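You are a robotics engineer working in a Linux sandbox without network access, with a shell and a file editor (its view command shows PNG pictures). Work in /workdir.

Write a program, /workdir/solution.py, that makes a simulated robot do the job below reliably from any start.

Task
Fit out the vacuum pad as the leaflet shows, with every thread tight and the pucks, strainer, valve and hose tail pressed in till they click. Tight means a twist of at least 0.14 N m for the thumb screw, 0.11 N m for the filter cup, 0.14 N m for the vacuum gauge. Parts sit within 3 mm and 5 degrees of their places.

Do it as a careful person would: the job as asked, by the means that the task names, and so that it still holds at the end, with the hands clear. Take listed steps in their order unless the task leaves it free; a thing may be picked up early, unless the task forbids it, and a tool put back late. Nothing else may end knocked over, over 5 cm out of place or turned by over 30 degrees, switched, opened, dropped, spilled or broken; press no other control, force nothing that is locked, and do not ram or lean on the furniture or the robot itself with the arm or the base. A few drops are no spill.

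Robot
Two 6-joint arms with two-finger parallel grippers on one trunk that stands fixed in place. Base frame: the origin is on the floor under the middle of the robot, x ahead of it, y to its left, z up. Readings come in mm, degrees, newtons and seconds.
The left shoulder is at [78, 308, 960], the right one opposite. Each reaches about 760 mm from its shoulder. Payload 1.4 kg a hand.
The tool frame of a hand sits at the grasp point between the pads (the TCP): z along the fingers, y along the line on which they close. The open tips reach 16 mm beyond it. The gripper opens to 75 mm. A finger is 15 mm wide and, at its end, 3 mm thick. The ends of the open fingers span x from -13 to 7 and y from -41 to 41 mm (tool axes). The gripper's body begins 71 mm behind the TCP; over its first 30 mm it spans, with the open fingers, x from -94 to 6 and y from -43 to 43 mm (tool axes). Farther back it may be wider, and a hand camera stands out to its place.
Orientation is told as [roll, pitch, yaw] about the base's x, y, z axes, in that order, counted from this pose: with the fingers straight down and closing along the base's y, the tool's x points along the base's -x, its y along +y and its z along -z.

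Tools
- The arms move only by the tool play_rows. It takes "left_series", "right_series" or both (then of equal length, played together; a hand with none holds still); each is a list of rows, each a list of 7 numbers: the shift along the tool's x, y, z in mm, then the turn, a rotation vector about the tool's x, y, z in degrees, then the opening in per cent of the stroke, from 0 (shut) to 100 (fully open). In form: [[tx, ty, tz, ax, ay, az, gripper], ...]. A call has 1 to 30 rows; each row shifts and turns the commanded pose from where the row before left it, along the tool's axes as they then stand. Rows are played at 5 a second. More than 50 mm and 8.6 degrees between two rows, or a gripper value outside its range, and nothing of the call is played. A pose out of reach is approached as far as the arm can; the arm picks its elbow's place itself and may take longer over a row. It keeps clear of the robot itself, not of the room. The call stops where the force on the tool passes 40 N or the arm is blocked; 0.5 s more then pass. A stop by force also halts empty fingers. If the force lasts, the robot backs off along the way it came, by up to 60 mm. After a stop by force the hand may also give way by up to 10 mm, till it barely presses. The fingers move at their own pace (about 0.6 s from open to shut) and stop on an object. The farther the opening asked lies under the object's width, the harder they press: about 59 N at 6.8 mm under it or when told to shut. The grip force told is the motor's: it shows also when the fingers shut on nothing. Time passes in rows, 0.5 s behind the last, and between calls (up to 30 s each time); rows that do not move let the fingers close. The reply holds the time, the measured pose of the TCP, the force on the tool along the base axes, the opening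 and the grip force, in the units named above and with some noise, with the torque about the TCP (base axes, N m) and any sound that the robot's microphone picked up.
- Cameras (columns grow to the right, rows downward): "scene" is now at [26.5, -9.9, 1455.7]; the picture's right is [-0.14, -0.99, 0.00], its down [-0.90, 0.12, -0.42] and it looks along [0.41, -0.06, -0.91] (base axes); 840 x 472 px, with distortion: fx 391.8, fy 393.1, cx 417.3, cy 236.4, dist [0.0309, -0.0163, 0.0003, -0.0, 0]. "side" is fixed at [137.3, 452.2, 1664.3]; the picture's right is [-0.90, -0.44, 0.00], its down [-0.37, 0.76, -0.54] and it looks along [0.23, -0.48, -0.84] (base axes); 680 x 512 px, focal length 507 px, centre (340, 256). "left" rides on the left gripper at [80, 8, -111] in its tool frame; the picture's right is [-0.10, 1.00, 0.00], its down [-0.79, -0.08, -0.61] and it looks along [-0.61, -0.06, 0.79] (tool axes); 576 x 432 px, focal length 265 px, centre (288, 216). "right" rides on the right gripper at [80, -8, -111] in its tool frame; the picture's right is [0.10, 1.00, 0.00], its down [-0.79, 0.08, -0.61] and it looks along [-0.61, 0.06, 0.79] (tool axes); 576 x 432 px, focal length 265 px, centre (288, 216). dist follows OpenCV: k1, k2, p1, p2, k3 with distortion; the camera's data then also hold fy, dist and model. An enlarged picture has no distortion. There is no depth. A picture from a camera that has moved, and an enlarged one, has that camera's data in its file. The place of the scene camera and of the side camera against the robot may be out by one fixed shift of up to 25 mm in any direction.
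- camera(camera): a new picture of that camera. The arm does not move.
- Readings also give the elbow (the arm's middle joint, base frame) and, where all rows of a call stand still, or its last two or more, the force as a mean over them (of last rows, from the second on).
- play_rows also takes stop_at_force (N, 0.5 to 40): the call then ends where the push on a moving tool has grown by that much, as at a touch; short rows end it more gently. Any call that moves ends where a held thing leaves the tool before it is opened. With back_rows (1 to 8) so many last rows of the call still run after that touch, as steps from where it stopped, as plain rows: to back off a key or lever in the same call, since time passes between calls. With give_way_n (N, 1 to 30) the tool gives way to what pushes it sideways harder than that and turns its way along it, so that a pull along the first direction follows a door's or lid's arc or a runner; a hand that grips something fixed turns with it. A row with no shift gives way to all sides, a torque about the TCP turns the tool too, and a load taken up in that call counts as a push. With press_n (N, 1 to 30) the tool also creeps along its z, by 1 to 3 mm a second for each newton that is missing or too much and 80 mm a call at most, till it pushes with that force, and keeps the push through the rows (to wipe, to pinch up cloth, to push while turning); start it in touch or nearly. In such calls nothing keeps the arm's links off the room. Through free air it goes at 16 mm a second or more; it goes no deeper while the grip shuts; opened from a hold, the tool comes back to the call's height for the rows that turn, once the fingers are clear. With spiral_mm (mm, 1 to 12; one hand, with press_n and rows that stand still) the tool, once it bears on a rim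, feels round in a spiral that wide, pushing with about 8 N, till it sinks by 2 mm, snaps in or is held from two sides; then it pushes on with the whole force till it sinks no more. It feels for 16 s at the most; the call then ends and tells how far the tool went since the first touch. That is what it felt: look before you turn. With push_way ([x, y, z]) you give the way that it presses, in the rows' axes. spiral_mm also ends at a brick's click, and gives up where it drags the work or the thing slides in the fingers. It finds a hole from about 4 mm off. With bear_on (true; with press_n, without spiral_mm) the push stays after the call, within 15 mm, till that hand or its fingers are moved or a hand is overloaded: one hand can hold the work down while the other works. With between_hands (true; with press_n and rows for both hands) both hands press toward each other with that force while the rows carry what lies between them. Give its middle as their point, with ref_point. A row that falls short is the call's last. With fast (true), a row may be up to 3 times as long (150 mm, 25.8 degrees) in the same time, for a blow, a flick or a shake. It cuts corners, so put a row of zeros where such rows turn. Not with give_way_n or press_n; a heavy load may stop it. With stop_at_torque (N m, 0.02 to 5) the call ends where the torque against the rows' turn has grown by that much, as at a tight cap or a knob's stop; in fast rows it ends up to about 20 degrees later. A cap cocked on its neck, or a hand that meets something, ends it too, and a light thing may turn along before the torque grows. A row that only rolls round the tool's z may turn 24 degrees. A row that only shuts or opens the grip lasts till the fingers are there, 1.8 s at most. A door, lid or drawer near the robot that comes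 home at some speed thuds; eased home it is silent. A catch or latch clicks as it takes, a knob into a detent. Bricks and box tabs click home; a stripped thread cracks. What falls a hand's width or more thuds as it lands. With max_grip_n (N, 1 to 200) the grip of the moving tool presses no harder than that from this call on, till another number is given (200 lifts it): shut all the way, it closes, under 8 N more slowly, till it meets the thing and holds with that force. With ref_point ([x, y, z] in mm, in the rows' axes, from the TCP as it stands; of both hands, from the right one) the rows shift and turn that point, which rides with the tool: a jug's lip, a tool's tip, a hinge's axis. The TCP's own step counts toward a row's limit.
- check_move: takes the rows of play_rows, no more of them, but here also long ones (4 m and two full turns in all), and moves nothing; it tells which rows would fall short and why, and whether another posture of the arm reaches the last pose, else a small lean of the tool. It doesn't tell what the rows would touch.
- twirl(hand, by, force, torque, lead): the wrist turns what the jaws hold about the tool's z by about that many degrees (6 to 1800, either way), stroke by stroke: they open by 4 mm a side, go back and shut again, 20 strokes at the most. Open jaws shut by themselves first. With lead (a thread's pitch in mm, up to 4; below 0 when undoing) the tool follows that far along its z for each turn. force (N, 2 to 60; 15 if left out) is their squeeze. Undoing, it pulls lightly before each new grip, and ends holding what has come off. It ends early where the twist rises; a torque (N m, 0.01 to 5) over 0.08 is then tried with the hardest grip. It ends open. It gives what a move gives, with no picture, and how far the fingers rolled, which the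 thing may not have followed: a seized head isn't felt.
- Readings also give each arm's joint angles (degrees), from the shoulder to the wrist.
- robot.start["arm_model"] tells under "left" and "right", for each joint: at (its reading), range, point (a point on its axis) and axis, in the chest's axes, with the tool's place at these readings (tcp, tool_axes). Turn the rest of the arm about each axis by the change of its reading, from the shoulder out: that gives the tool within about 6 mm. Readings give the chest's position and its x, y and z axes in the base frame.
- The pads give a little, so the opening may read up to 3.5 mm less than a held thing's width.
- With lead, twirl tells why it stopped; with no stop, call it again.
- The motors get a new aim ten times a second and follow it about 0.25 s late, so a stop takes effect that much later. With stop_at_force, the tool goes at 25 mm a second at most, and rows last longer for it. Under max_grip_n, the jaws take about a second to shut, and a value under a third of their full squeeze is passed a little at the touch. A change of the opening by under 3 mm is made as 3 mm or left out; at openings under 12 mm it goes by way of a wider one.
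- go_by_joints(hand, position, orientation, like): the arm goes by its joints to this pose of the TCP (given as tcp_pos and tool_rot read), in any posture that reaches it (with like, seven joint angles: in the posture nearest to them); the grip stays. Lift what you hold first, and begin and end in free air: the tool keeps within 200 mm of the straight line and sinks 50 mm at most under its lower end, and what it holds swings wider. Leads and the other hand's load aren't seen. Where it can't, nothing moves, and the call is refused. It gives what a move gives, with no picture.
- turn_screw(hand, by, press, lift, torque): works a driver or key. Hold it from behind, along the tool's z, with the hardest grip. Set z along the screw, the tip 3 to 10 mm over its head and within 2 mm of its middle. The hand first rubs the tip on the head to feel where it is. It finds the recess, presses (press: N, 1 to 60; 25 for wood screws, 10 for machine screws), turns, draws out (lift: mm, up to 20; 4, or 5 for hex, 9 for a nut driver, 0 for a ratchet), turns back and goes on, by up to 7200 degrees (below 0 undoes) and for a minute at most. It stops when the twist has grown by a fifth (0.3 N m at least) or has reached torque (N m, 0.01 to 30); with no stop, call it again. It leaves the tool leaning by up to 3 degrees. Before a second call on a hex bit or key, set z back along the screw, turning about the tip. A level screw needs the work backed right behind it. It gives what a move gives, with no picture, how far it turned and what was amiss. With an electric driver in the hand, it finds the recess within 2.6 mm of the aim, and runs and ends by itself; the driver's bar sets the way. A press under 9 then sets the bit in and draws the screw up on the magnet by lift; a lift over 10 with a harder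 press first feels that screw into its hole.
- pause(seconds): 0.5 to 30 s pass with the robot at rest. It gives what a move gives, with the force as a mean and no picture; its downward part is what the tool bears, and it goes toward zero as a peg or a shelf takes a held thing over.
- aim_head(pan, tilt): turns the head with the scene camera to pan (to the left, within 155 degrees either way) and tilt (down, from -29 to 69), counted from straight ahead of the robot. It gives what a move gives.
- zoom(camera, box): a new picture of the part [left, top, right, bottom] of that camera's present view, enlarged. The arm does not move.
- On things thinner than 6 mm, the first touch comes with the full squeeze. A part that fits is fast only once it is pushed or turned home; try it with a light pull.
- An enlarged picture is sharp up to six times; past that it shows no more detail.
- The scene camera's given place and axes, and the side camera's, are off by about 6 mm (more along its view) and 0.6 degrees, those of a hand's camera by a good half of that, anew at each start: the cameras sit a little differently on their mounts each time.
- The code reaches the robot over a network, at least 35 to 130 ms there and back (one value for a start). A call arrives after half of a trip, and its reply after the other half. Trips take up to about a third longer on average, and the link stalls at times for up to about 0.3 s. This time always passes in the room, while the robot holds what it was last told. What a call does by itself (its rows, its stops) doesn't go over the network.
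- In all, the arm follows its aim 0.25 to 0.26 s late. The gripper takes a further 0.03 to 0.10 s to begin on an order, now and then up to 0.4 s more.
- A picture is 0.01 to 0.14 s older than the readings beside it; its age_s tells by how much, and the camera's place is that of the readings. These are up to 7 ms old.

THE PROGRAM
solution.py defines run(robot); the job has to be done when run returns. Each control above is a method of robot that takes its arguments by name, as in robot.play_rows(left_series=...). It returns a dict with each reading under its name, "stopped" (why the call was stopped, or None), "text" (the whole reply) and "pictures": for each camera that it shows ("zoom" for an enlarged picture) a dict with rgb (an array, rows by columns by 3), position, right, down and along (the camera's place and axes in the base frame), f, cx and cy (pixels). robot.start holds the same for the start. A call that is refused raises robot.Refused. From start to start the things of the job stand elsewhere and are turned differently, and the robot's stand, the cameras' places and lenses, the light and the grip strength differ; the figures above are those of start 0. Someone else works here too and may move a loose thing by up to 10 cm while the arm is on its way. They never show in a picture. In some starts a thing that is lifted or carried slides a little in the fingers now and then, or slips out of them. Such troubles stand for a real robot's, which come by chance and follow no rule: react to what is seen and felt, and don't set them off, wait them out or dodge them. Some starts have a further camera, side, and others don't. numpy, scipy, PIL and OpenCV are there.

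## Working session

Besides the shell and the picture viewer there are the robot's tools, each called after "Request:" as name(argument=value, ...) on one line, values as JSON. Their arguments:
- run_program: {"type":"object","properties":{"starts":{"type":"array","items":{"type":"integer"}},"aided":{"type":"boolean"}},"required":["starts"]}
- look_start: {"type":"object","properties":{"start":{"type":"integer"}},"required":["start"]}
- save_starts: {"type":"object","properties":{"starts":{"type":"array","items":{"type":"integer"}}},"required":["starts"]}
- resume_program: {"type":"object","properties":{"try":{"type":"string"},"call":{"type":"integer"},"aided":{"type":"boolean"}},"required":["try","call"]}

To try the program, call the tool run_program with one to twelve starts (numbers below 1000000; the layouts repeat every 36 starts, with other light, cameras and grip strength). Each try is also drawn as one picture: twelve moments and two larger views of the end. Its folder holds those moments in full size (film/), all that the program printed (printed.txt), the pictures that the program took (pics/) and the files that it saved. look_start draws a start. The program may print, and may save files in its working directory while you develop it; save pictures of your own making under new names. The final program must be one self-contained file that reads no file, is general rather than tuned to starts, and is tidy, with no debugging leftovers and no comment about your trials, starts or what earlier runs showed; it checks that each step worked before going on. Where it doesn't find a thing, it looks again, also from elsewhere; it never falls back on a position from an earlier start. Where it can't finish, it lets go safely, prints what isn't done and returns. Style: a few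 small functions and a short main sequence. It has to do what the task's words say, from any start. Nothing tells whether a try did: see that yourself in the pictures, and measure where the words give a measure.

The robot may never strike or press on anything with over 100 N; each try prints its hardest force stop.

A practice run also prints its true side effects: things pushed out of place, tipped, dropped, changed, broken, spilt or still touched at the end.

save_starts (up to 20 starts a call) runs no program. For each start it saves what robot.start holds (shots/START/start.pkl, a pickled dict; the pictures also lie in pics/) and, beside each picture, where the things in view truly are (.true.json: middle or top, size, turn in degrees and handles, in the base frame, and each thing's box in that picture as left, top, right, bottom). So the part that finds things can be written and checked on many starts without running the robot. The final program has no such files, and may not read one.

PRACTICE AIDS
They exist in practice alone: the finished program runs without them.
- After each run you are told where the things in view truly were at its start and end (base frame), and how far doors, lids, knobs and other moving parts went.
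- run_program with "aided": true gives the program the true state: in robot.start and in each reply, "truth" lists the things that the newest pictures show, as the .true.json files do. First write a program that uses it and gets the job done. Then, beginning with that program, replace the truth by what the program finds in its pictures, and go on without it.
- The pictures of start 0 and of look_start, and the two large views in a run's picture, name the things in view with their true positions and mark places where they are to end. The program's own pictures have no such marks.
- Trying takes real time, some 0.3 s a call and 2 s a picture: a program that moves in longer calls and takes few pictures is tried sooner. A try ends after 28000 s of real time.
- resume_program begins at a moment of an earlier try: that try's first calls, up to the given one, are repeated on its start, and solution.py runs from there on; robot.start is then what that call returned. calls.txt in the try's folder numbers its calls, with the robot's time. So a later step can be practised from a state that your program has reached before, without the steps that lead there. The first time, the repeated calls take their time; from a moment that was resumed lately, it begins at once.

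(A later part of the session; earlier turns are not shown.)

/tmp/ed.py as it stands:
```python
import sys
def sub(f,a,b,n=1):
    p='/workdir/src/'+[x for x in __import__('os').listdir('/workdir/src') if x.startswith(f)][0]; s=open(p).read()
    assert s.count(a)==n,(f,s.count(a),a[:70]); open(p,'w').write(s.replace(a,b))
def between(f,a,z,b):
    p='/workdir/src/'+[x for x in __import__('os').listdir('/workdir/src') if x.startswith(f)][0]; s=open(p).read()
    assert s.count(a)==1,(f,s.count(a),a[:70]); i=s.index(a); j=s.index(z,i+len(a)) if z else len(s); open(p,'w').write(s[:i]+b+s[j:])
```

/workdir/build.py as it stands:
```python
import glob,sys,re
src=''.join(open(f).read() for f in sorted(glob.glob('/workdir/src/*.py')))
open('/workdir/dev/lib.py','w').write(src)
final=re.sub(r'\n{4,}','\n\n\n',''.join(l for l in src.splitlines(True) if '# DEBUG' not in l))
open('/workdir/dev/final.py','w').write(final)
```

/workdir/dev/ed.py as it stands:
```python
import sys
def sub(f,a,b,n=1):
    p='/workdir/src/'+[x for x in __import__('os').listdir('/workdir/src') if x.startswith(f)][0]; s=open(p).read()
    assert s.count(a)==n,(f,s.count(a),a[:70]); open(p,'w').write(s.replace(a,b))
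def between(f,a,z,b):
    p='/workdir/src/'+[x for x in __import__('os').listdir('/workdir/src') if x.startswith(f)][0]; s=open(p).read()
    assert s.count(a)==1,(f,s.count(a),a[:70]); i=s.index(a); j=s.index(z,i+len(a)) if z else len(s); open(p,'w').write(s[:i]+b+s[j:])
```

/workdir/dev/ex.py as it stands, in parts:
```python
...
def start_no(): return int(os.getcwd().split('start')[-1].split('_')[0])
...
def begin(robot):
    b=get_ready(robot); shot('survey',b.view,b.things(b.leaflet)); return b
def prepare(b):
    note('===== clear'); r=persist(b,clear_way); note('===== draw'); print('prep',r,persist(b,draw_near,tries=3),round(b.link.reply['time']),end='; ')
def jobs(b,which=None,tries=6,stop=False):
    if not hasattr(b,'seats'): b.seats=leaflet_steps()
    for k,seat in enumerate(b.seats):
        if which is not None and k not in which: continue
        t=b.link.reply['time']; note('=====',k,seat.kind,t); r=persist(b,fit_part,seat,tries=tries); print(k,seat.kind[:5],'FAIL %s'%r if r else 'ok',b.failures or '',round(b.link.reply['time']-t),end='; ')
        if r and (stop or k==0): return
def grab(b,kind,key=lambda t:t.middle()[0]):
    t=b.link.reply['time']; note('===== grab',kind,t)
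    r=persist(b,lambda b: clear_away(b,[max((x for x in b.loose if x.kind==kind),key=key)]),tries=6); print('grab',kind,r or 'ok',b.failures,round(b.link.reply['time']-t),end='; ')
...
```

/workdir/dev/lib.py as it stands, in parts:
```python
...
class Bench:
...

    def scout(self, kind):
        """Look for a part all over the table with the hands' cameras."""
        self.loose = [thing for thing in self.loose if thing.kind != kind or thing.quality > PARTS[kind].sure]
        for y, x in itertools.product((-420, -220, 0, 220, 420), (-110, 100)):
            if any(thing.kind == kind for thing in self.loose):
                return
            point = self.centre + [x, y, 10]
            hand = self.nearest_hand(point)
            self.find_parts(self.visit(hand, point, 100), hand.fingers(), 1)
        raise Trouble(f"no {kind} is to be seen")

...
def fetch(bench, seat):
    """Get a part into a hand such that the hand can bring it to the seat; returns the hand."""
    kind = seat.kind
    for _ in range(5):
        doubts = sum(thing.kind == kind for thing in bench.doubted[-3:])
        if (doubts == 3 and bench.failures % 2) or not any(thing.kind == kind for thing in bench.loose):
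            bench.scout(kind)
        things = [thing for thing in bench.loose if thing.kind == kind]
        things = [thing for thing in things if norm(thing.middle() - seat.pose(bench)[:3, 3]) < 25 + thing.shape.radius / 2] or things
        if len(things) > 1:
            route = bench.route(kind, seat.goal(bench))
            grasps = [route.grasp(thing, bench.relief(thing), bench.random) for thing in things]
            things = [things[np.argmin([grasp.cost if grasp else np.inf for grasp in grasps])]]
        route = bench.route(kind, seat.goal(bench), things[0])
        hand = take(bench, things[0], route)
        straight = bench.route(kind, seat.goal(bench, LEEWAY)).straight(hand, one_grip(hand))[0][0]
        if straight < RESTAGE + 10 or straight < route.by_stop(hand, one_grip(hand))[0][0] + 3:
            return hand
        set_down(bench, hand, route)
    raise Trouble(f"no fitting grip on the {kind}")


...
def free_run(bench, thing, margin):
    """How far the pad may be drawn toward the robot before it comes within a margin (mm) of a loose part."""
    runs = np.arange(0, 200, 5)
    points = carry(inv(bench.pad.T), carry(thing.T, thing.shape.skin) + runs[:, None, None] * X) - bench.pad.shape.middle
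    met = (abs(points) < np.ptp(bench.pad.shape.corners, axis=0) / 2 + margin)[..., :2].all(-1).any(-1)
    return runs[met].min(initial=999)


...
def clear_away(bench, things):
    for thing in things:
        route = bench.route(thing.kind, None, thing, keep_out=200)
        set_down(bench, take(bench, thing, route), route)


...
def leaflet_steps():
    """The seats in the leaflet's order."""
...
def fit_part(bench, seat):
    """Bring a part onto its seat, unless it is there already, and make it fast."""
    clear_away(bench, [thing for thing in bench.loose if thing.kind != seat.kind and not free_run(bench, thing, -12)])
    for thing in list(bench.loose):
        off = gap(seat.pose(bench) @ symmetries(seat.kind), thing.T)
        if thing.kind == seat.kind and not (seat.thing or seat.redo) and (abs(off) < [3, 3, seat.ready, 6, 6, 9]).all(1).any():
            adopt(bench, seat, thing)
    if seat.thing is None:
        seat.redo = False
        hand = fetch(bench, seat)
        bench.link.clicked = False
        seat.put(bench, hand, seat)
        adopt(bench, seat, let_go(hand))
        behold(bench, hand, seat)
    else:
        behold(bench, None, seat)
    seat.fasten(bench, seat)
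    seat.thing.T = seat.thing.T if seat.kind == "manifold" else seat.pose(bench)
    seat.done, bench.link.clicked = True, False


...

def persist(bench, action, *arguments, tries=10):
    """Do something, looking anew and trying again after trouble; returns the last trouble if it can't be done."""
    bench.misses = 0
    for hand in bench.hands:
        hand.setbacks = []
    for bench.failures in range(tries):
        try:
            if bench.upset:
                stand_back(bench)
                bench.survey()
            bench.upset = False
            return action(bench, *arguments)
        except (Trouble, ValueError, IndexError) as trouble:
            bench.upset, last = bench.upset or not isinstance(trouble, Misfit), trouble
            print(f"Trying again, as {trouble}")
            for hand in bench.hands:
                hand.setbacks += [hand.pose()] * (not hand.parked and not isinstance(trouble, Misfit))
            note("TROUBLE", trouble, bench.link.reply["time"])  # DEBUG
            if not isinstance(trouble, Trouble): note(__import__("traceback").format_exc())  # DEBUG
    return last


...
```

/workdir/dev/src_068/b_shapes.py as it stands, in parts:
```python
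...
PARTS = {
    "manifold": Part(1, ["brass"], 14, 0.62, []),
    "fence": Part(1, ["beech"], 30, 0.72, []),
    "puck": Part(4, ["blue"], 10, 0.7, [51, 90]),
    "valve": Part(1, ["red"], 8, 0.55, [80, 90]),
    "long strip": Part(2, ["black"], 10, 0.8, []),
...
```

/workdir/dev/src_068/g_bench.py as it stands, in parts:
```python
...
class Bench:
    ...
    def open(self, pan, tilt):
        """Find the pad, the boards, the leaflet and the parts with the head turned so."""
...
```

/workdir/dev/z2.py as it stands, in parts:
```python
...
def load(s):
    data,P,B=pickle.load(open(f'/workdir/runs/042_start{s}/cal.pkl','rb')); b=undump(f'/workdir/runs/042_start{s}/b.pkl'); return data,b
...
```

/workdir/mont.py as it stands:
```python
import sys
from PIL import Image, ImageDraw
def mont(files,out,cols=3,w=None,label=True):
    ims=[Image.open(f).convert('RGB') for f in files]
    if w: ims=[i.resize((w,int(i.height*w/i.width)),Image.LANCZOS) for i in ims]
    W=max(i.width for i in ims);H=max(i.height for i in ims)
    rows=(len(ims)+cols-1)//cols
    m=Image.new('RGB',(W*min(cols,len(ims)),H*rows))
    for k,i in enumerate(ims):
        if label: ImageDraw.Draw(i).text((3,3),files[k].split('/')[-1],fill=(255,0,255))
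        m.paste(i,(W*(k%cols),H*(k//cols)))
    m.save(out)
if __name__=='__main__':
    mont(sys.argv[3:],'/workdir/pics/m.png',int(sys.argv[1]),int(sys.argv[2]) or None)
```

View /workdir/pics/m.png

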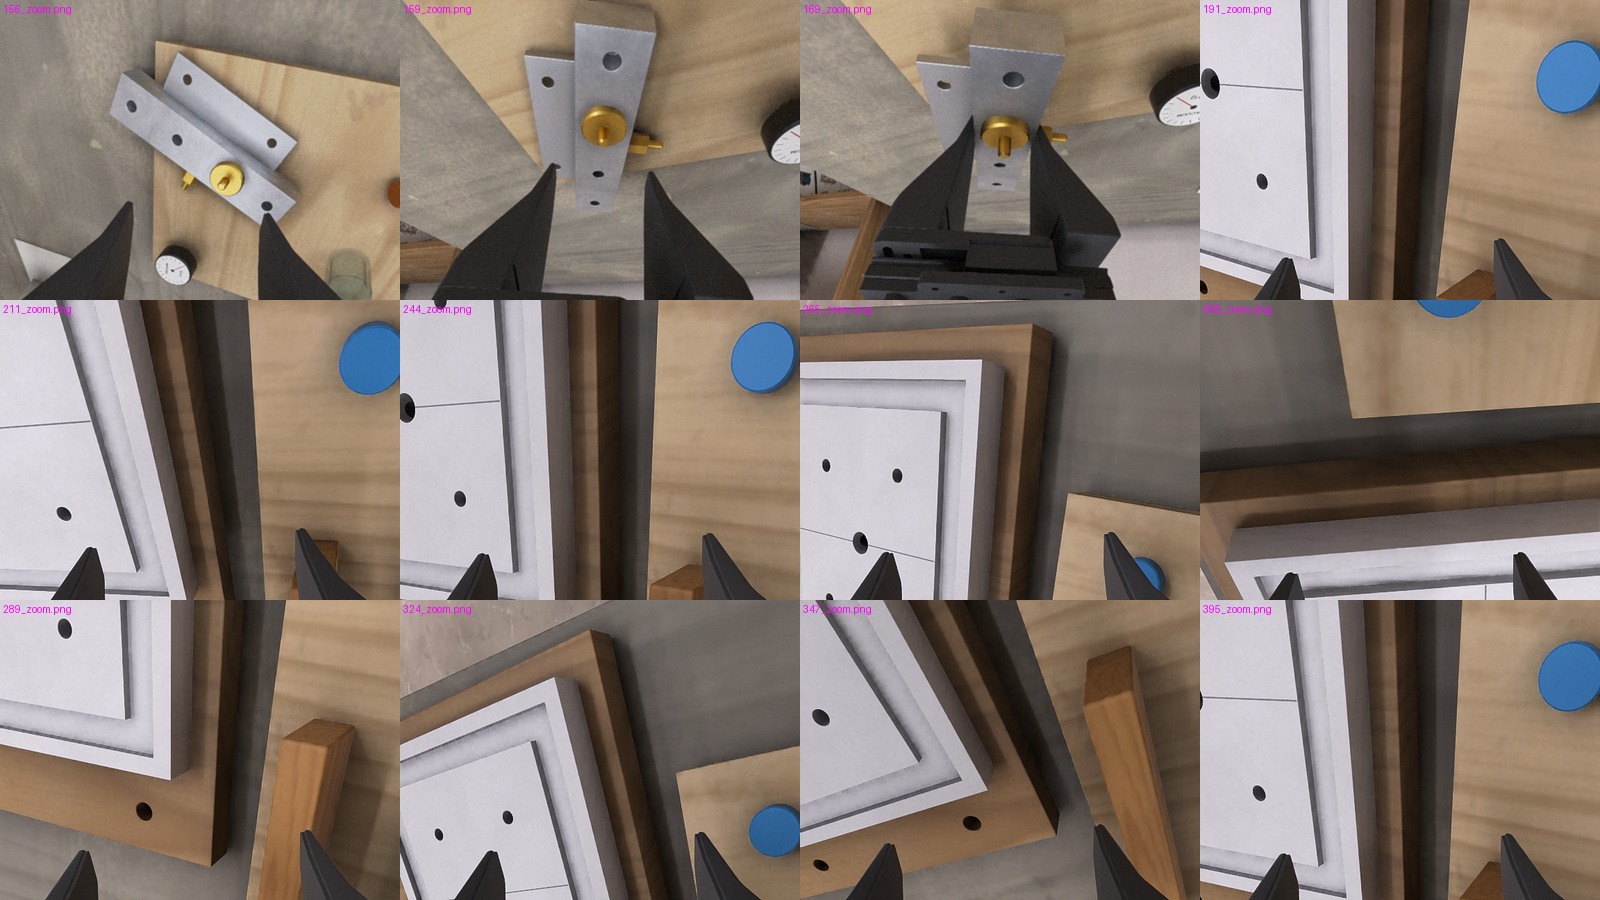

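```bash
cd /workdir; cat src/d_survey.py
```

```text
# ---------------------------------------------------------------- the table as the head camera sees it

PAD_HEIGHT, BOARD_HEIGHT = 37, 18
SHARP = 1500  # focal length (pixels) of the enlarged view of the table


def match_pad(view, middle, half, yaws, pitch):
    """Best (score, pose) of a flat pattern of the pad, a bright plate on a warm board, around a point."""
    corner, best = np.array([-118, -195, 0]), (-1, None)
    pattern = np.zeros((264 // pitch, 294 // pitch, 2), np.float32)
    pattern[12 // pitch:252 // pitch, 12 // pitch:282 // pitch] = 0, 0.7
    pattern[24 // pitch:207 // pitch, 120 // pitch:270 // pitch] = 0.8, 0
    grid = np.mgrid[-half:half:pitch, -half:half:pitch, :1].transpose(1, 2, 3, 0)[:, :, 0]
    for yaw in yaws:
        points = carry(pose(middle) @ turn(Z, yaw), grid)
        tone = tones(view, view.sample(view.project(points)))
        scores = cv2.matchTemplate(tone[..., :2].copy(), pattern, cv2.TM_CCOEFF_NORMED)
        if scores.max() > best[0]:
            best = scores.max(), pose(points[np.unravel_index(scores.argmax(), scores.shape)]) @ turn(Z, yaw) @ pose(-corner)
    return best


def spot_pad(view, height=775):
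    """A rough pose of the pad anywhere in the view."""
    _, T = match_pad(view, view.on_level(view.centre, height), 600, range(0, 360, 8), 6)
    yaws = rotvec(T)[2] + np.arange(-6, 7, 1.5)
    score, T = max((match_pad(view, T[:3, 3] + rise * Z, 280, yaws, 3) for rise in (-20, 0, 20)), key=lambda found: found[0])
    if score < 0.6:
        raise Trouble("the pad is not to be seen")
    return T


def plate_white(view, T):
    """The colour of the bare plate, which serves as white."""
    rgb = view.sample(view.project(carry(T, np.mgrid[-60:61:6, -48:49:6, :1].reshape(3, -1).T)))
    return np.median(rgb[rgb[:, 2] >= np.percentile(rgb[:, 2], 40)], 0)


def stitch(tiles, overview, focal):
    """One large view from enlarged pictures of a camera, evened out to the overview's exposure."""
    corners = np.vstack([(np.array([[0, 0], tile.size - 1]) - tile.centre) / tile.focal for tile in tiles]) * focal
    low, size = np.floor(corners.min(0)), np.ceil(np.ptp(corners, axis=0)).astype(int)
    total, count = np.zeros((size[1], size[0], 3), np.float32), np.full((size[1], size[0], 1), 1e-6, np.float32)
    for tile in tiles:
        probe = np.mgrid[20:tile.size[0] - 20:8, 20:tile.size[1] - 20:8].T.reshape(-1, 2)
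        gain = np.median((overview.sample(overview.project(tile.eye + 500 * tile.ray(probe))) + 1) / (tile.sample(probe) + 1), 0)
        warp = np.column_stack([np.eye(2) * focal / tile.focal, -low - tile.centre * focal / tile.focal])
        weight = np.outer(*(np.minimum(np.arange(n), np.arange(n)[::-1]).clip(0, 20) ** 2 for n in tile.size[::-1]))
        layer = cv2.warpAffine(np.dstack([tile.rgb * gain * weight[..., None], weight]).astype(np.float32), warp, tuple(size))
        total += layer[..., :3]
        count += layer[..., 3:]
    return View(total / count, overview.C, focal, -low, overview.white)


def attitudes(kind, heading=None, leaning=False):
    """The ways in which a kind of thing may lie, as rotations.

    A long one may be known to point along a heading, and a round one may be leaning on something."""
    def product(yaws, *tilts):
        yaws = yaws if heading is None else heading + np.arange(-4, 5, 2)
        return (turn(Z, yaws)[:, None] @ np.array(tilts)).reshape(-1, 4, 4)

    if kind == "manifold":
        return product(np.arange(0, 360, 6), np.eye(4), *turn(turn(Z, np.arange(0, 360, 45))[:, :3, 0], 13))
    if kind == "fence":
        return product(np.arange(0, 180, 4), np.eye(4), turn(X, 90), turn(X, -90))
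    if "strip" in kind:
        return product(np.arange(0, 180, 3), *turn(Y, [0, 14, -14, 30, -30]))
    return np.vstack([turn(Y, [0] if kind == "cup" else [0, 180]), product(np.arange(0, 360, 15), *turn(Y, PARTS[kind].rests))]
                     + [product(np.arange(0, 360, 24), *turn(Y, [20, 38, 68, 112, 135, 158]))] * leaning)


def peaks(image, size, least):
    """Pixels at which the blurred image peaks, the highest first and at least size apart."""
    small = cv2.GaussianBlur(cv2.resize(image, None, fx=0.25, fy=0.25, interpolation=cv2.INTER_AREA), (0, 0), size / 12)
    while small.max() > least:
        row, column = np.unravel_index(small.argmax(), small.shape)
        yield np.array([column, row]) * 4 + 1.5
        cv2.circle(small, (int(column), int(row)), int(size / 2), 0, -1)


FLAT = (10, 10, 0.3, 0.05, 0.05, 3)  # how far a thing that stands flat on the table may be out


def find_fixture(view, kind, place, others):
    """A board or the leaflet near the place where it belongs."""
    poses = (pose(place + np.outer([-60, 0, 60], X))[:, None] @ turn(Z, np.arange(-6, 7, 2))).reshape(-1, 4, 4)
    rough = locate(view, kind, poses, 70, others, FLAT)
    return refine(view, rough, others, 10, (0, 0, 1.5), 0, FLAT)


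def follow_flat(view, thing, others):
    """The pad or a board located again; it may have been slid over the table."""
    near = refine(view, thing, others, 8, (0, 0, 1), 0, FLAT)
    far = refine(view, thing, others, 45 if near.quality > 0.55 else 110, (0, 0, 12), 0, FLAT)
    return max(near, refine(view, far, others, 8, (0, 0, 1), 0, FLAT), key=lambda seen: seen.score)


def clue_maps(view, scale):
    """For each clue to a part, from 0 to 1 how much each pixel shows it; scale in pixels to a millimetre."""
    tone, gain = tones(view), np.float32([50, 120, 400])
    small = cv2.resize(tone, None, fx=0.25 / scale, fy=0.25 / scale, interpolation=cv2.INTER_AREA)
    around = cv2.medianBlur(np.clip(small * gain + 128, 0, 255).astype(np.uint8), 21)
    bright, warm, green = np.moveaxis(tone - cv2.resize((around - np.float32(128)) / gain, tuple(view.size)), -1, 0)
    return {"whiter": np.clip((bright - warm / 2 - 0.2) / 0.3, 0, 1) * (tone[..., 1] < 0.33),
            "greener": np.clip((green - warm / 5) / 0.09, 0, 1) * (abs(bright) < 0.6),
            **{material: likeness(tone, material) for material in ("brass", "beech", "blue", "red", "black", "bronze")}}


def resting_poses(kind, point, relief, eye, heading=None):
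    """The poses in which a part may rest on the relief if the eye sees its middle at the point."""
    shape = SHAPES[kind]
    poses = relief.sink(pose(point) @ attitudes(kind, heading) @ pose(-shape.middle), shape.skin, eye)
    if "strip" in kind:
        borne = relief.bears(poses, shape.skin)
        poses = poses[borne] if borne.any() else poses
    if shape.corners[:, 2].min() > -8:
        return poses
    in_holder = relief.sink(poses[:1], shape.skin[shape.skin[:, 2] >= 0], eye)
    if kind == "fence":
        return np.vstack([poses, relief.sink(poses[::3], shape.skin[shape.skin[:, 2] >= 0], eye)])
    return np.vstack([in_holder, poses[1:]]) if norm(relief.holes - in_holder[0, :3, 3], axis=1).min() < 4 else poses


RESTING = (4, 4, 0.8, 0.6, 0.6, 10)  # how far a part may be from a pose in which it rests


def convincing(seen, leniency):
    """Whether a match in a close view is good enough; a thin bezel never matches well, and a shadow may look like a strip."""
    least = {"gauge": 0.45, "long strip": 0.68, "short strip": 0.68}.get(seen.kind, 0.56)
    return seen.quality > least - leniency and seen.shown > 1.5 * seen.shape.radius


def credit(thing, doubted):
    """A match's quality, less for each time that such a part was sought there in vain."""
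    places = [carry(other.T, other.shape.skin) for other in doubted if other.kind == thing.kind]
    return thing.quality * 0.85 ** sum(norm(points - thing.middle(), axis=1).min() < 12 for points in places)


def recognise(view, thing, others, relief):
    """How a part lies, by a close view; it is taken to rest on the relief unless the view clearly says otherwise."""
    kind, shape, heading = thing.kind, thing.shape, None
    if shape.radius > 40:
        free = search(view, thing, others, 20, 10)
        heading = np.degrees(np.arctan2(free.T[1, 0], free.T[0, 0]))
    else:
        poses = np.vstack([pose(thing.middle()) @ attitudes(kind, leaning=True) @ pose(-shape.middle), thing.T[None]])
        poses = (pose(np.outer([-6, 6], unit(thing.middle() - view.eye)))[:, None] @ poses).reshape(-1, 4, 4)
        free = refine(view, locate(view, kind, poses, 20, others, keep=6), others, 3, 8, 8, (8, 6))
    plain = locate(view, kind, resting_poses(kind, free.middle(), relief, view.eye, heading), shape.radius / 5, others, RESTING, 5)
    if shape.radius < 40:
        guesses = [plain, locate(view, kind, pose(free.middle()) @ attitudes(kind) @ pose(-shape.middle), 3, others, (4, 4, 4, 1, 1, 8))]
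    else:
        guesses = [refine(view, thing, others, 4, (0, 0, 1), 0, RESTING)] * ("strip" in kind)
    for resting in [free] if shape.radius < 40 else [free, plain, thing]:
        for radius in 12, 4:
            resting = refine(view, Thing(kind, relief.rest(resting)), others, radius, (0, 0, 2), 1.5, RESTING)
        guesses.append(resting)
    resting = max(guesses, key=lambda seen: seen.quality + 0.04 * (seen is plain))
    note(" rest/free", resting.quality, free.quality, angle_between(free.T[:3, 2], Z), free.middle() - resting.middle())  # DEBUG
    buried = relief.depth(carry(free.T, shape.skin[shape.skin[:, 2] > -7])).max()
    return resting if resting.quality > free.quality - 0.09 - max(buried - 2, 0) / 40 else free


def find_part(view, kind, clue, ground, relief, taken, doubted):
    """The best candidate for a part where a view shows its clue, or None; the relief is that of the ground."""
    shape, best = SHAPES[kind], None
    size = PARTS[kind].patch * view.scale(view.on_level(view.size / 2, relief.table))
    for _ in range(8):
        pixel = next(peaks(clue, size, 0.08), None)
        if pixel is None or best and best.quality > PARTS[kind].sure:
            break
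        point = view.on_level(pixel, relief.table + 20)
        if shape.radius > 40:
            anchor, radius = (np.array([-28, 0, 30]), 16) if kind == "manifold" else (shape.middle, 0.8 * shape.radius)
            point = locate(view, kind, pose(point) @ attitudes(kind) @ pose(-anchor), radius, keep=5, taken=taken).middle()
        thing = locate(view, kind, resting_poses(kind, point, relief, view.eye), 14, ground, (3, 4), 4, taken)
        thing.quality = credit(thing, doubted)
        best = thing if best is None or thing.quality > best.quality else best
        clue = cv2.circle(clue * ~cover(view, [thing], 3), pixel.astype(int).tolist(), int(size), 0, -1)
    return best
```

```bash
cd /workdir; cat dev/r3.py | head -50; cat > dev/looks.py <<'E'
"""hand close-ups that are followed by a survey (= trouble): looks.py dir"""
import sys,glob,os,json,numpy as np
d=sys.argv[1]; fs=sorted(glob.glob(d+'/pics/*_zoom.json'),key=lambda f:int(os.path.basename(f).split('_')[0]))
J=[json.load(open(f)) for f in fs]
head=[j['position'][2]>1350 for j in J]
out=[]
for k in range(1,len(J)):
    if head[k] and not head[k-1]: out.append((os.path.basename(fs[k-1])[:-10],os.path.basename(fs[k])[:-10]))
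print(out)
E
cat runs/068_start37/pics/178_zoom.json 2>/dev/null | head -c 600; ls runs/068_start37/pics | tail -2; python3 dev/looks.py runs/068_start37;  python3 dev/looks.py runs/068_start34
```

```text
from ex import *
import sys
def make(ck,pad,yaw,upto,loose):
    b=undump('/workdir/dev/ck/b%d.pkl'%ck)
    for h in b.hands: h.setbacks=[]
    dz=b.table-740
    b.pad.T=pose([*pad,758+dz])@turn(Z,yaw+90)@pose([-14,48,19])
    b.loose=[]; b.fitted=[]; S=leaflet_steps()
    for s in S[:upto]:
        s.thing=Thing(s.kind,s.pose(b)); b.fitted.append(s.thing)
    for k,p,y in loose: b.loose.append(Thing(k,pose(np.array(p)+dz*Z)@turn(Z,y)))
    return b,S
if __name__=='__main__':
  for ck in (0,4,8,12):
    b,S=make(ck,(408,-40),-90,9,[('long strip',(395,426,746),-30),('short strip',(560,242,764),0),('short strip',(560,198,764),0)])
    b.boards[0].T=pose([530,245,b.table]); b.boards[1].T=pose([530,-325,b.table]); b.centre=np.array([530,-40,b.table]); b.leaflet.T=pose([715,-40,b.table])
    seat=S[9]; th=b.loose[0]; t0=time.time()
    route=b.route('long strip',seat.goal(b),th); g=grips_for('long strip')
    for h in b.hands:
        c=route.straight(h,g)[0]; c2=b.route('long strip',seat.goal(b,LEEWAY),th).straight(h,g)[0]
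        print(h.name,np.sort(c+g.cost)[:5],np.isfinite(c).sum(),np.sort(c2)[:5],np.isfinite(c2).sum())
    print(route.spots[:,:2].astype(int).tolist())
    d,r,c=route.stops; i=np.argsort(c)[:6]; print(c[i],r[i,:2,3].tolist())
    gr=route.grasp(th,b.relief(th),b.random); print(gr.cost,gr.effort,gr.hand.name,time.time()-t0)
981_zoom.json
981_zoom.png
[('128', '142'), ('347', '362'), ('1092', '1110'), ('1260', '1276'), ('1352', '1359'), ('1371', '1378'), ('1393', '1407'), ('1421', '1428'), ('1437', '1444'), ('1511', '1518'), ('1532', '1539'), ('1549', '1556'), ('1705', '1729'), ('1738', '1761'), ('2121', '2135'), ('2147', '2154'), ('2163', '2170'), ('2179', '2186')]
[('102', '116'), ('133', '147'), ('348', '355'), ('620', '630'), ('1705', '1712'), ('1724', '1749'), ('1840', '1876')]
```

```bash
cd /workdir; P=runs/068_start37/pics; python3 mont.py 4 400 $(for k in 1260 1352 1371 1393 1421 1437 1511 1532 1549 1705 1738 2121 2147 2163 2179; do echo $P/${k}_zoom.png; done); ls $P | grep png | sort -n | awk -F_ '$1>2040' | tr '\n' ' '
```

```text
2042_zoom.png 2061_zoom.png 2062_zoom.png 2065_zoom.png 2066_zoom.png 2069_zoom.png 2100_zoom.png 2101_zoom.png 2104_zoom.png 2105_zoom.png 2108_zoom.png 2109_zoom.png 2112_zoom.png 2115_zoom.png 2118_zoom.png 2121_zoom.png 2135_zoom.png 2136_zoom.png 2137_zoom.png 2138_zoom.png 2139_zoom.png 2140_zoom.png 2141_zoom.png 2144_zoom.png 2147_zoom.png 2154_zoom.png 2155_zoom.png 2156_zoom.png 2157_zoom.png 2158_zoom.png 2159_zoom.png 2160_zoom.png 2163_zoom.png 2170_zoom.png 2171_zoom.png 2172_zoom.png 2173_zoom.png 2174_zoom.png 2175_zoom.png 2176_zoom.png 2179_zoom.png 2186_zoom.png 2187_zoom.png 2188_zoom.png 2189_zoom.png 2190_zoom.png 2191_zoom.png 2192_zoom.png 2195_zoom.png 2198_zoom.png 2201_zoom.png 2208_zoom.png 2223_zoom.png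 2226_zoom.png 2233_zoom.png 2249_zoom.png 2252_zoom.png 2259_zoom.png 2274_zoom.png 2277_zoom.png 2288_zoom.png 2292_zoom.png 2295_zoom.png 2317_zoom.png 2320_zoom.png 2353_zoom.png 2354_zoom.png 2358_zoom.png 2359_zoom.png 2362_zoom.png 2363_zoom.png 2366_zoom.png 2367_zoom.png 2370_zoom.png 2399_zoom.png 2400_zoom.png 
```

View /workdir/pics/m.png

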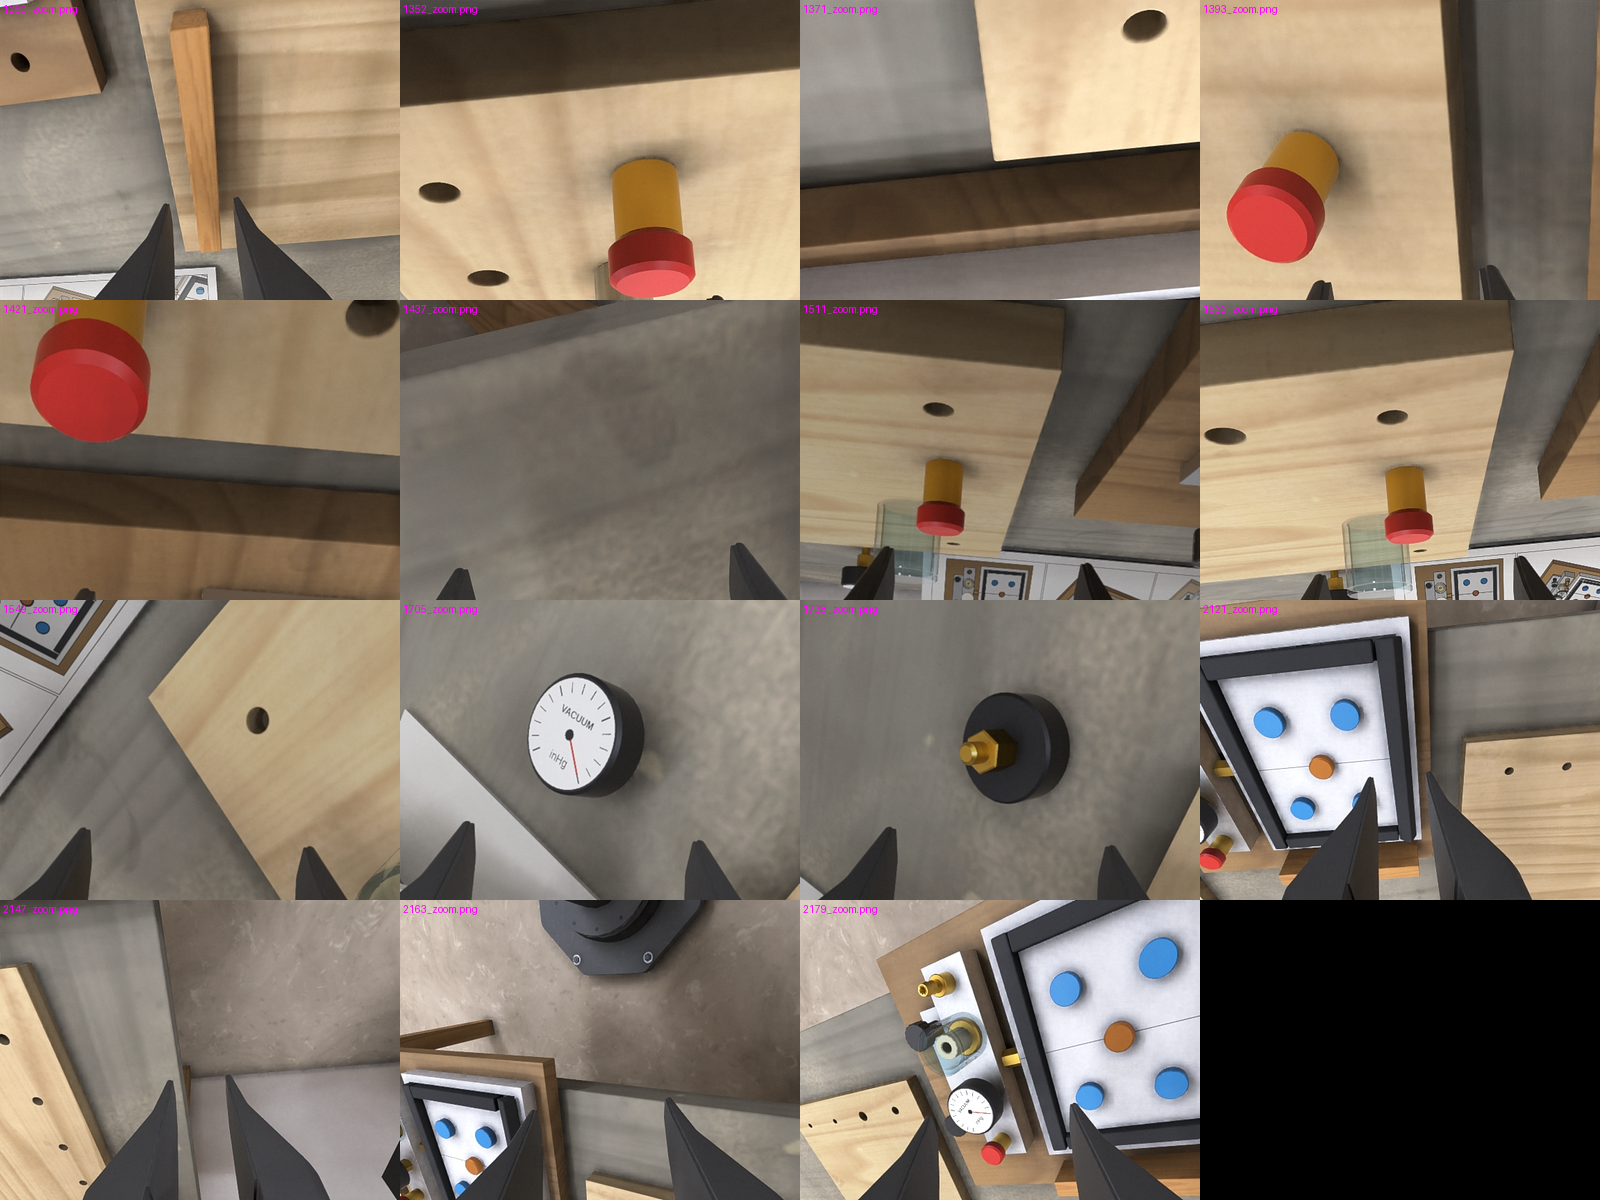

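```bash
cd /workdir; P=runs/068_start37/pics; python3 mont.py 4 400 $(for k in 2061 2065 2069 2100 2101 2104 2105 2108 2112 2115 2118 2144 2195 2198 2201 2208 2223 2249 2274 2292; do echo $P/${k}_zoom.png; done); cat $P/2100_zoom.json; awk '$1>1985 && $1<2060{printf "%s:%s:%s ", $1,$2,substr($4,1,4)}' runs/068_start37/calls.txt
```

```text
{"position": [378.9, 115.1, 960.0], "right": [-0.5953, 0.7941, -0.1227], "down": [0.5342, 0.5052, 0.6779], "along": [0.6002, 0.3379, -0.7249], "f": 482.8, "cx": 288.0, "cy": 357.3, "age_s": 0.016}1986:2521.8:play 1987:2522.7:play 1988:2523.9:play 1989:2527.4:play 1990:2528.1:go_b 1991:2530.5:play 1992:2531.2:go_b 1993:2531.2:zoom 1994:2531.3:zoom 1995:2534.1:play 1996:2534.8:go_b 1997:2534.9:zoom 1998:2534.9:zoom 1999:2538.6:play 2000:2539.3:go_b 2001:2539.3:zoom 2002:2541.0:play 2003:2541.8:play 2004:2543.3:play 2005:2545.3:play 2006:2546.4:play 2007:2547.6:play 2008:2548.7:play 2009:2549.5:play 2010:2550.6:play 2011:2551.3:play 2012:2552.9:play 2013:2555.1:play 2014:2556.2:play 2015:2557.3:play 2016:2558.5:play 2017:2559.2:play 2018:2560.4:play 2019:2561.2:play 2020:2562.7:play 2021:2563.7:play 2022:2565.0:play 2023:2566.9:play 2024:2568.1:play 2025:2569.2:play 2026:2570.4:play 2027:2571.2:play 2028:2572.1:play 2029:2573.2:play 2030:2574.7:play 2031:2575.4:go_b 2032:2575.5:zoom 2033:2575.5:zoom 2034:2579.5:play 2035:2580.2:go_b 2036:2580.3:zoom 2037:2580.3:zoom 2038:2582.9:play 2039:2583.6:go_b 2040:2583.8:zoom 2041:2583.9:zoom 2042:2587.9:play 2043:2588.6:go_b 2044:2588.7:zoom 2045:2593.1:play 2046:2593.9:go_b 2047:2593.9:zoom 2048:2595.4:play 2049:2596.2:go_b 2050:2596.2:zoom 2051:2597.7:play 2052:2598.4:go_b 2053:2598.5:zoom 2054:2599.8:play 2055:2600.5:play 2056:2602.1:play 2057:2603.0:play 2058:2604.0:play 2059:2605.1:play 
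```

View /workdir/pics/m.png

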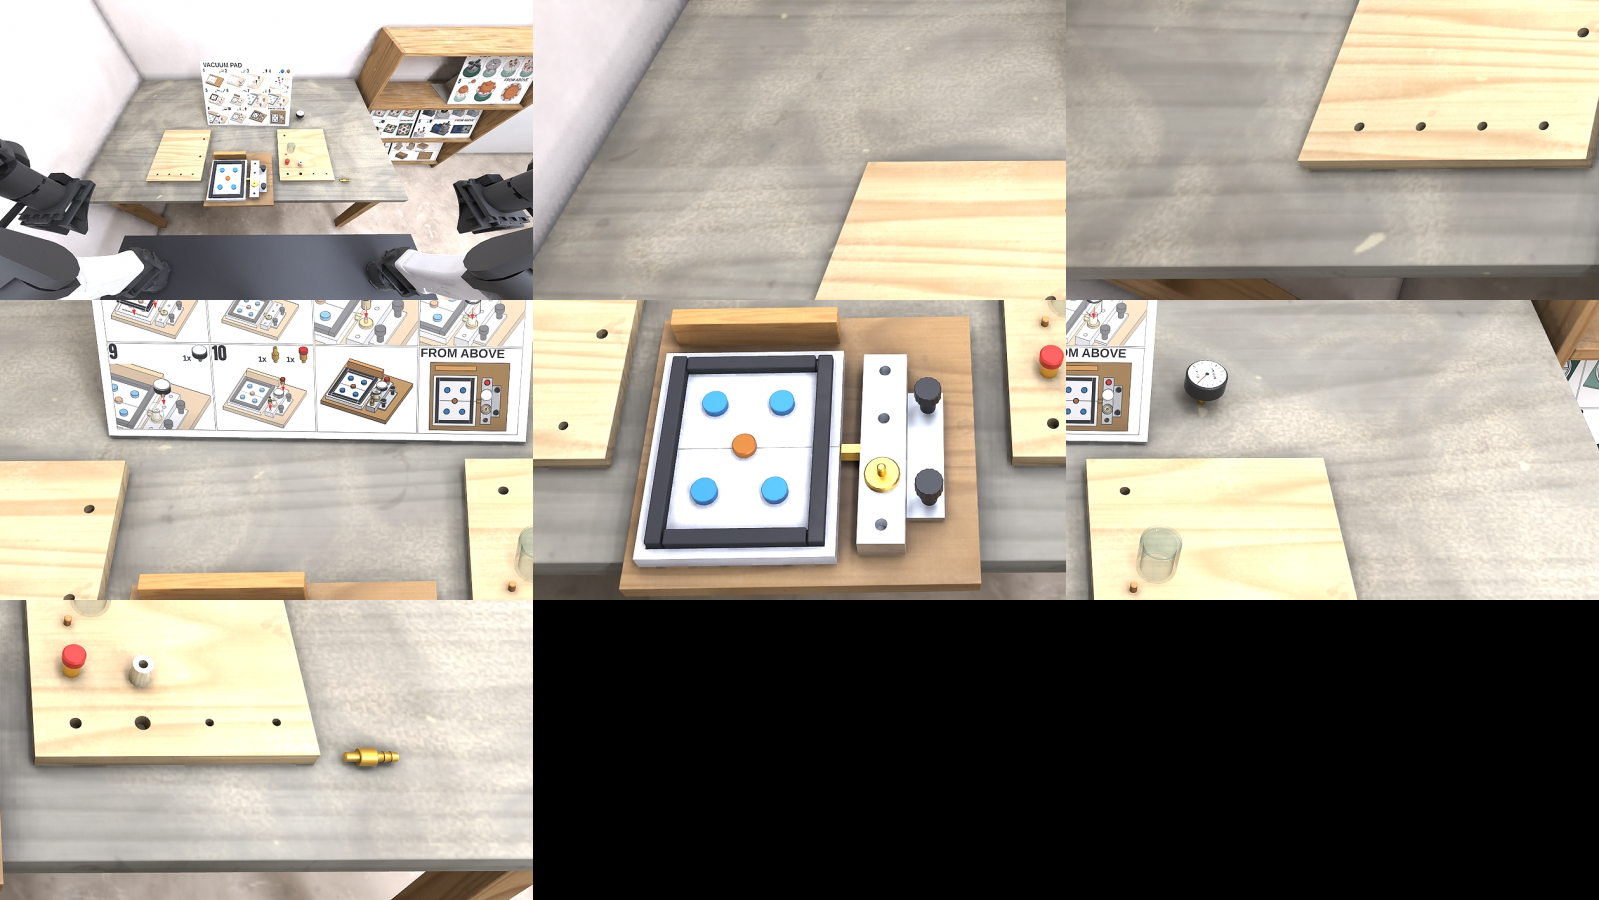

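```bash
cd /workdir; sed -n '/^PARTS/,/^}/p;/^Part =/p' src/b_shapes.py | cut -c1-200; python3 - <<'E'
import glob,os,json,cv2,numpy as np
d='runs/068_start37/pics/'
fs=[d+'%d_zoom.png'%k for k in range(1359,1366)]
ims=[cv2.resize(cv2.imread(f),(533,300),interpolation=cv2.INTER_AREA) for f in fs]+[np.zeros((300,533,3),np.uint8)]*2
cv2.imwrite('pics/m.png',np.vstack([np.hstack(ims[k:k+3]) for k in (0,3,6)]))
E
```

```text
Part = collections.namedtuple("Part", "count clues patch sure rests")
PARTS = {
    "manifold": Part(1, ["brass"], 14, 0.62, []),
    "fence": Part(1, ["beech"], 30, 0.72, []),
    "puck": Part(4, ["blue"], 10, 0.7, [51, 90]),
    "valve": Part(1, ["red"], 8, 0.55, [80, 90]),
    "long strip": Part(2, ["black"], 10, 0.8, []),
    "short strip": Part(2, ["black"], 10, 0.76, []),
    "gauge": Part(1, ["whiter", "black"], 30, 0.52, [54, 90]),
    "screw": Part(2, ["black"], 14, 0.62, [78, 90]),
    "strainer": Part(1, ["bronze"], 10, 0.72, [64, 90]),
    "hose tail": Part(1, ["brass"], 8, 0.62, [75, 90, 105]),
    "cartridge": Part(1, ["whiter"], 12, 0.6, [90]),
    "cup": Part(1, ["greener"], 30, 0.5, [90]),
}
```

View /workdir/pics/m.png

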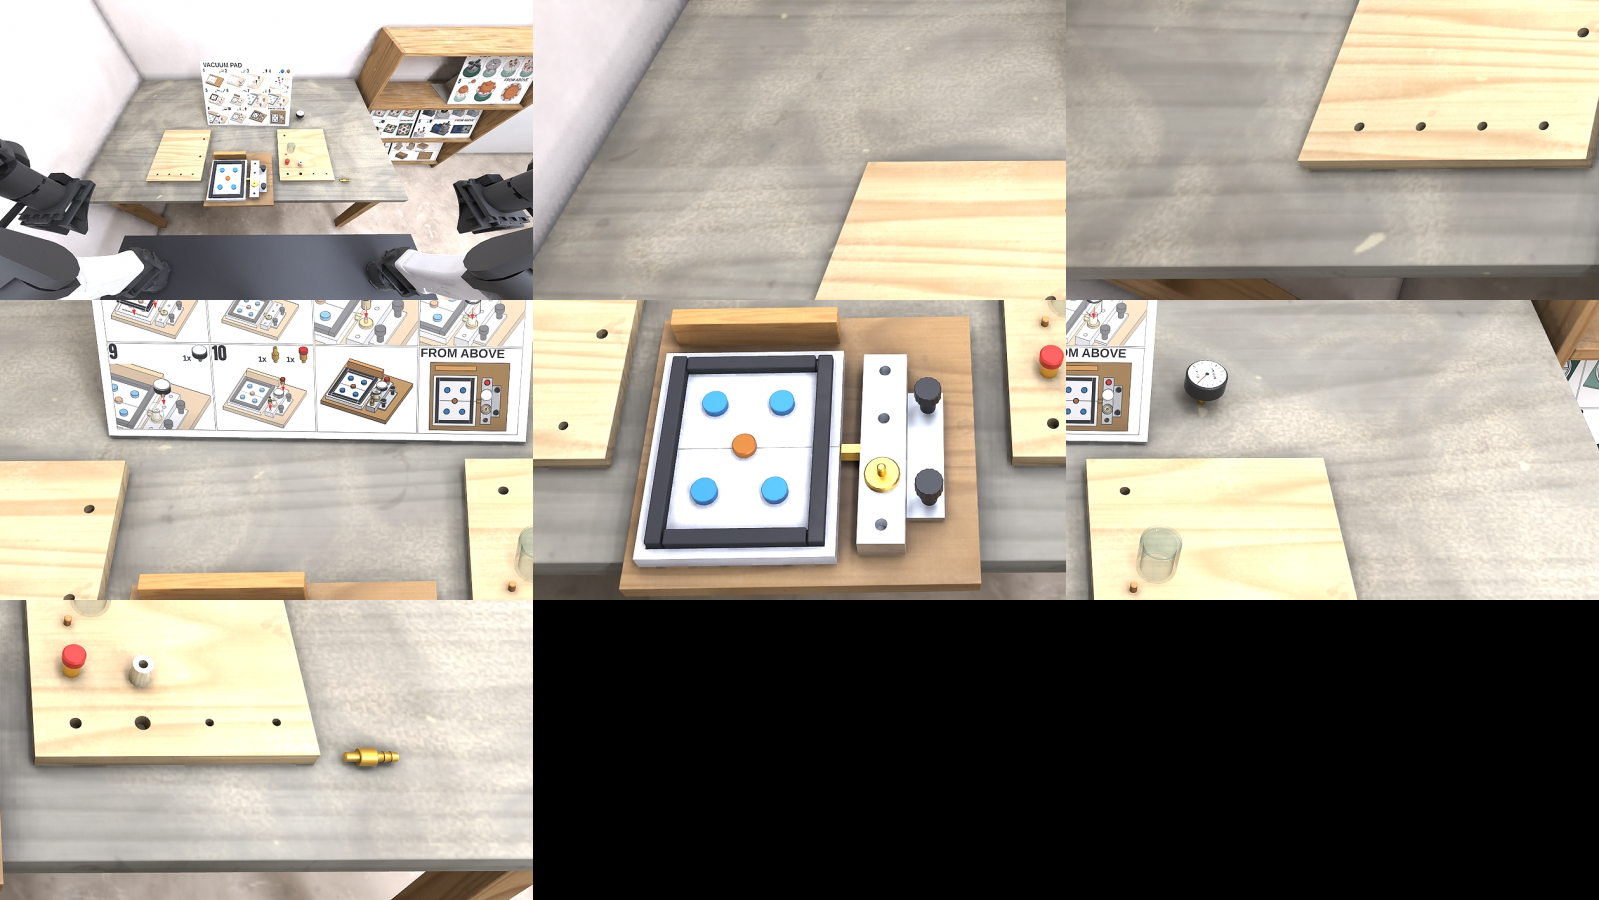

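```bash
cd /workdir/dev; grep -n "quality" ../src/b_shapes.py | head -5; cat > p71.py <<'E'
from ed import *
sub('g_','''    def scout(self, kind):
''','''    def dubious(self, thing):
        """Whether a loose part matches only poorly, and its kind was lately sought in vain."""
        return thing.quality < PARTS[thing.kind].sure and any(other.kind == thing.kind for other in self.doubted[-3:])

    def scout(self, kind):
''')
sub('h_','''        doubts = sum(thing.kind == kind for thing in bench.doubted[-3:])
        if (doubts == 3 and bench.failures % 2) or not any(thing.kind == kind for thing in bench.loose):
            bench.scout(kind)
''','''        if all(bench.failures % 2 and bench.dubious(thing) for thing in bench.loose if thing.kind == kind):
            bench.scout(kind)
''')
sub('i_','''    clear_away(bench, [thing for thing in bench.loose if thing.kind != seat.kind and not free_run(bench, thing, -12)])
''','''    strays = [thing for thing in bench.loose if thing.kind != seat.kind and not free_run(bench, thing, -12)]
    clear_away(bench, [thing for thing in strays if bench.failures % 4 == 3 or not bench.dubious(thing)])
''')
sub('i_','tries=10','tries=16')
E
python3 p71.py; cd ..; python3 build.py; cp solution.py dev/last_selfcontained.py; cat > solution.py <<'E'
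import sys; sys.path.insert(0,'/workdir/dev')
from ex import *
@safe
def run(robot):
    b=begin(robot); prepare(b); jobs(b,[0],tries=16)
    if start_no()==36: grab(b,'gauge'); jobs(b,[13],tries=16)
    else: jobs(b,[14],tries=16); grab(b,'cup')
E
python3 -c "
import sys; sys.path.insert(0,'dev')
import lib; print([(k,s.kind) for k,s in enumerate(lib.leaflet_steps())])"
```

```text
84:        self.score = self.quality = self.shown = 0  # how well it matched a picture, and how much of its outline showed
147:# how many there are, what gives them away, the size of such a patch, the quality of a sure match, tilts at which they lie
[(0, 'manifold'), (1, 'screw'), (2, 'screw'), (3, 'puck'), (4, 'puck'), (5, 'puck'), (6, 'puck'), (7, 'strainer'), (8, 'long strip'), (9, 'long strip'), (10, 'short strip'), (11, 'short strip'), (12, 'fence'), (13, 'cartridge'), (14, 'cup'), (15, 'gauge'), (16, 'hose tail'), (17, 'valve')]
```

```bash
cd /workdir/dev; cat > p72.py <<'E'
from ed import *
sub('h_','''        if all(bench.failures % 2 and bench.dubious(thing) for thing in bench.loose if thing.kind == kind):
''','''        dubious = [bench.dubious(thing) for thing in bench.loose if thing.kind == kind]
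        if not dubious or (any(dubious) and bench.failures % 2):
''')
E
python3 p72.py; cd ..; python3 build.py; cat > solution.py <<'E'
import sys; sys.path.insert(0,'/workdir/dev')
from ex import *
@safe
def run(robot):
    b=begin(robot); prepare(b); jobs(b,[0],tries=16)
    if start_no()==36: grab(b,'gauge'); jobs(b,[13],tries=16)
    else: jobs(b,[13,14],tries=16)
E
```

```text
(no output)
```

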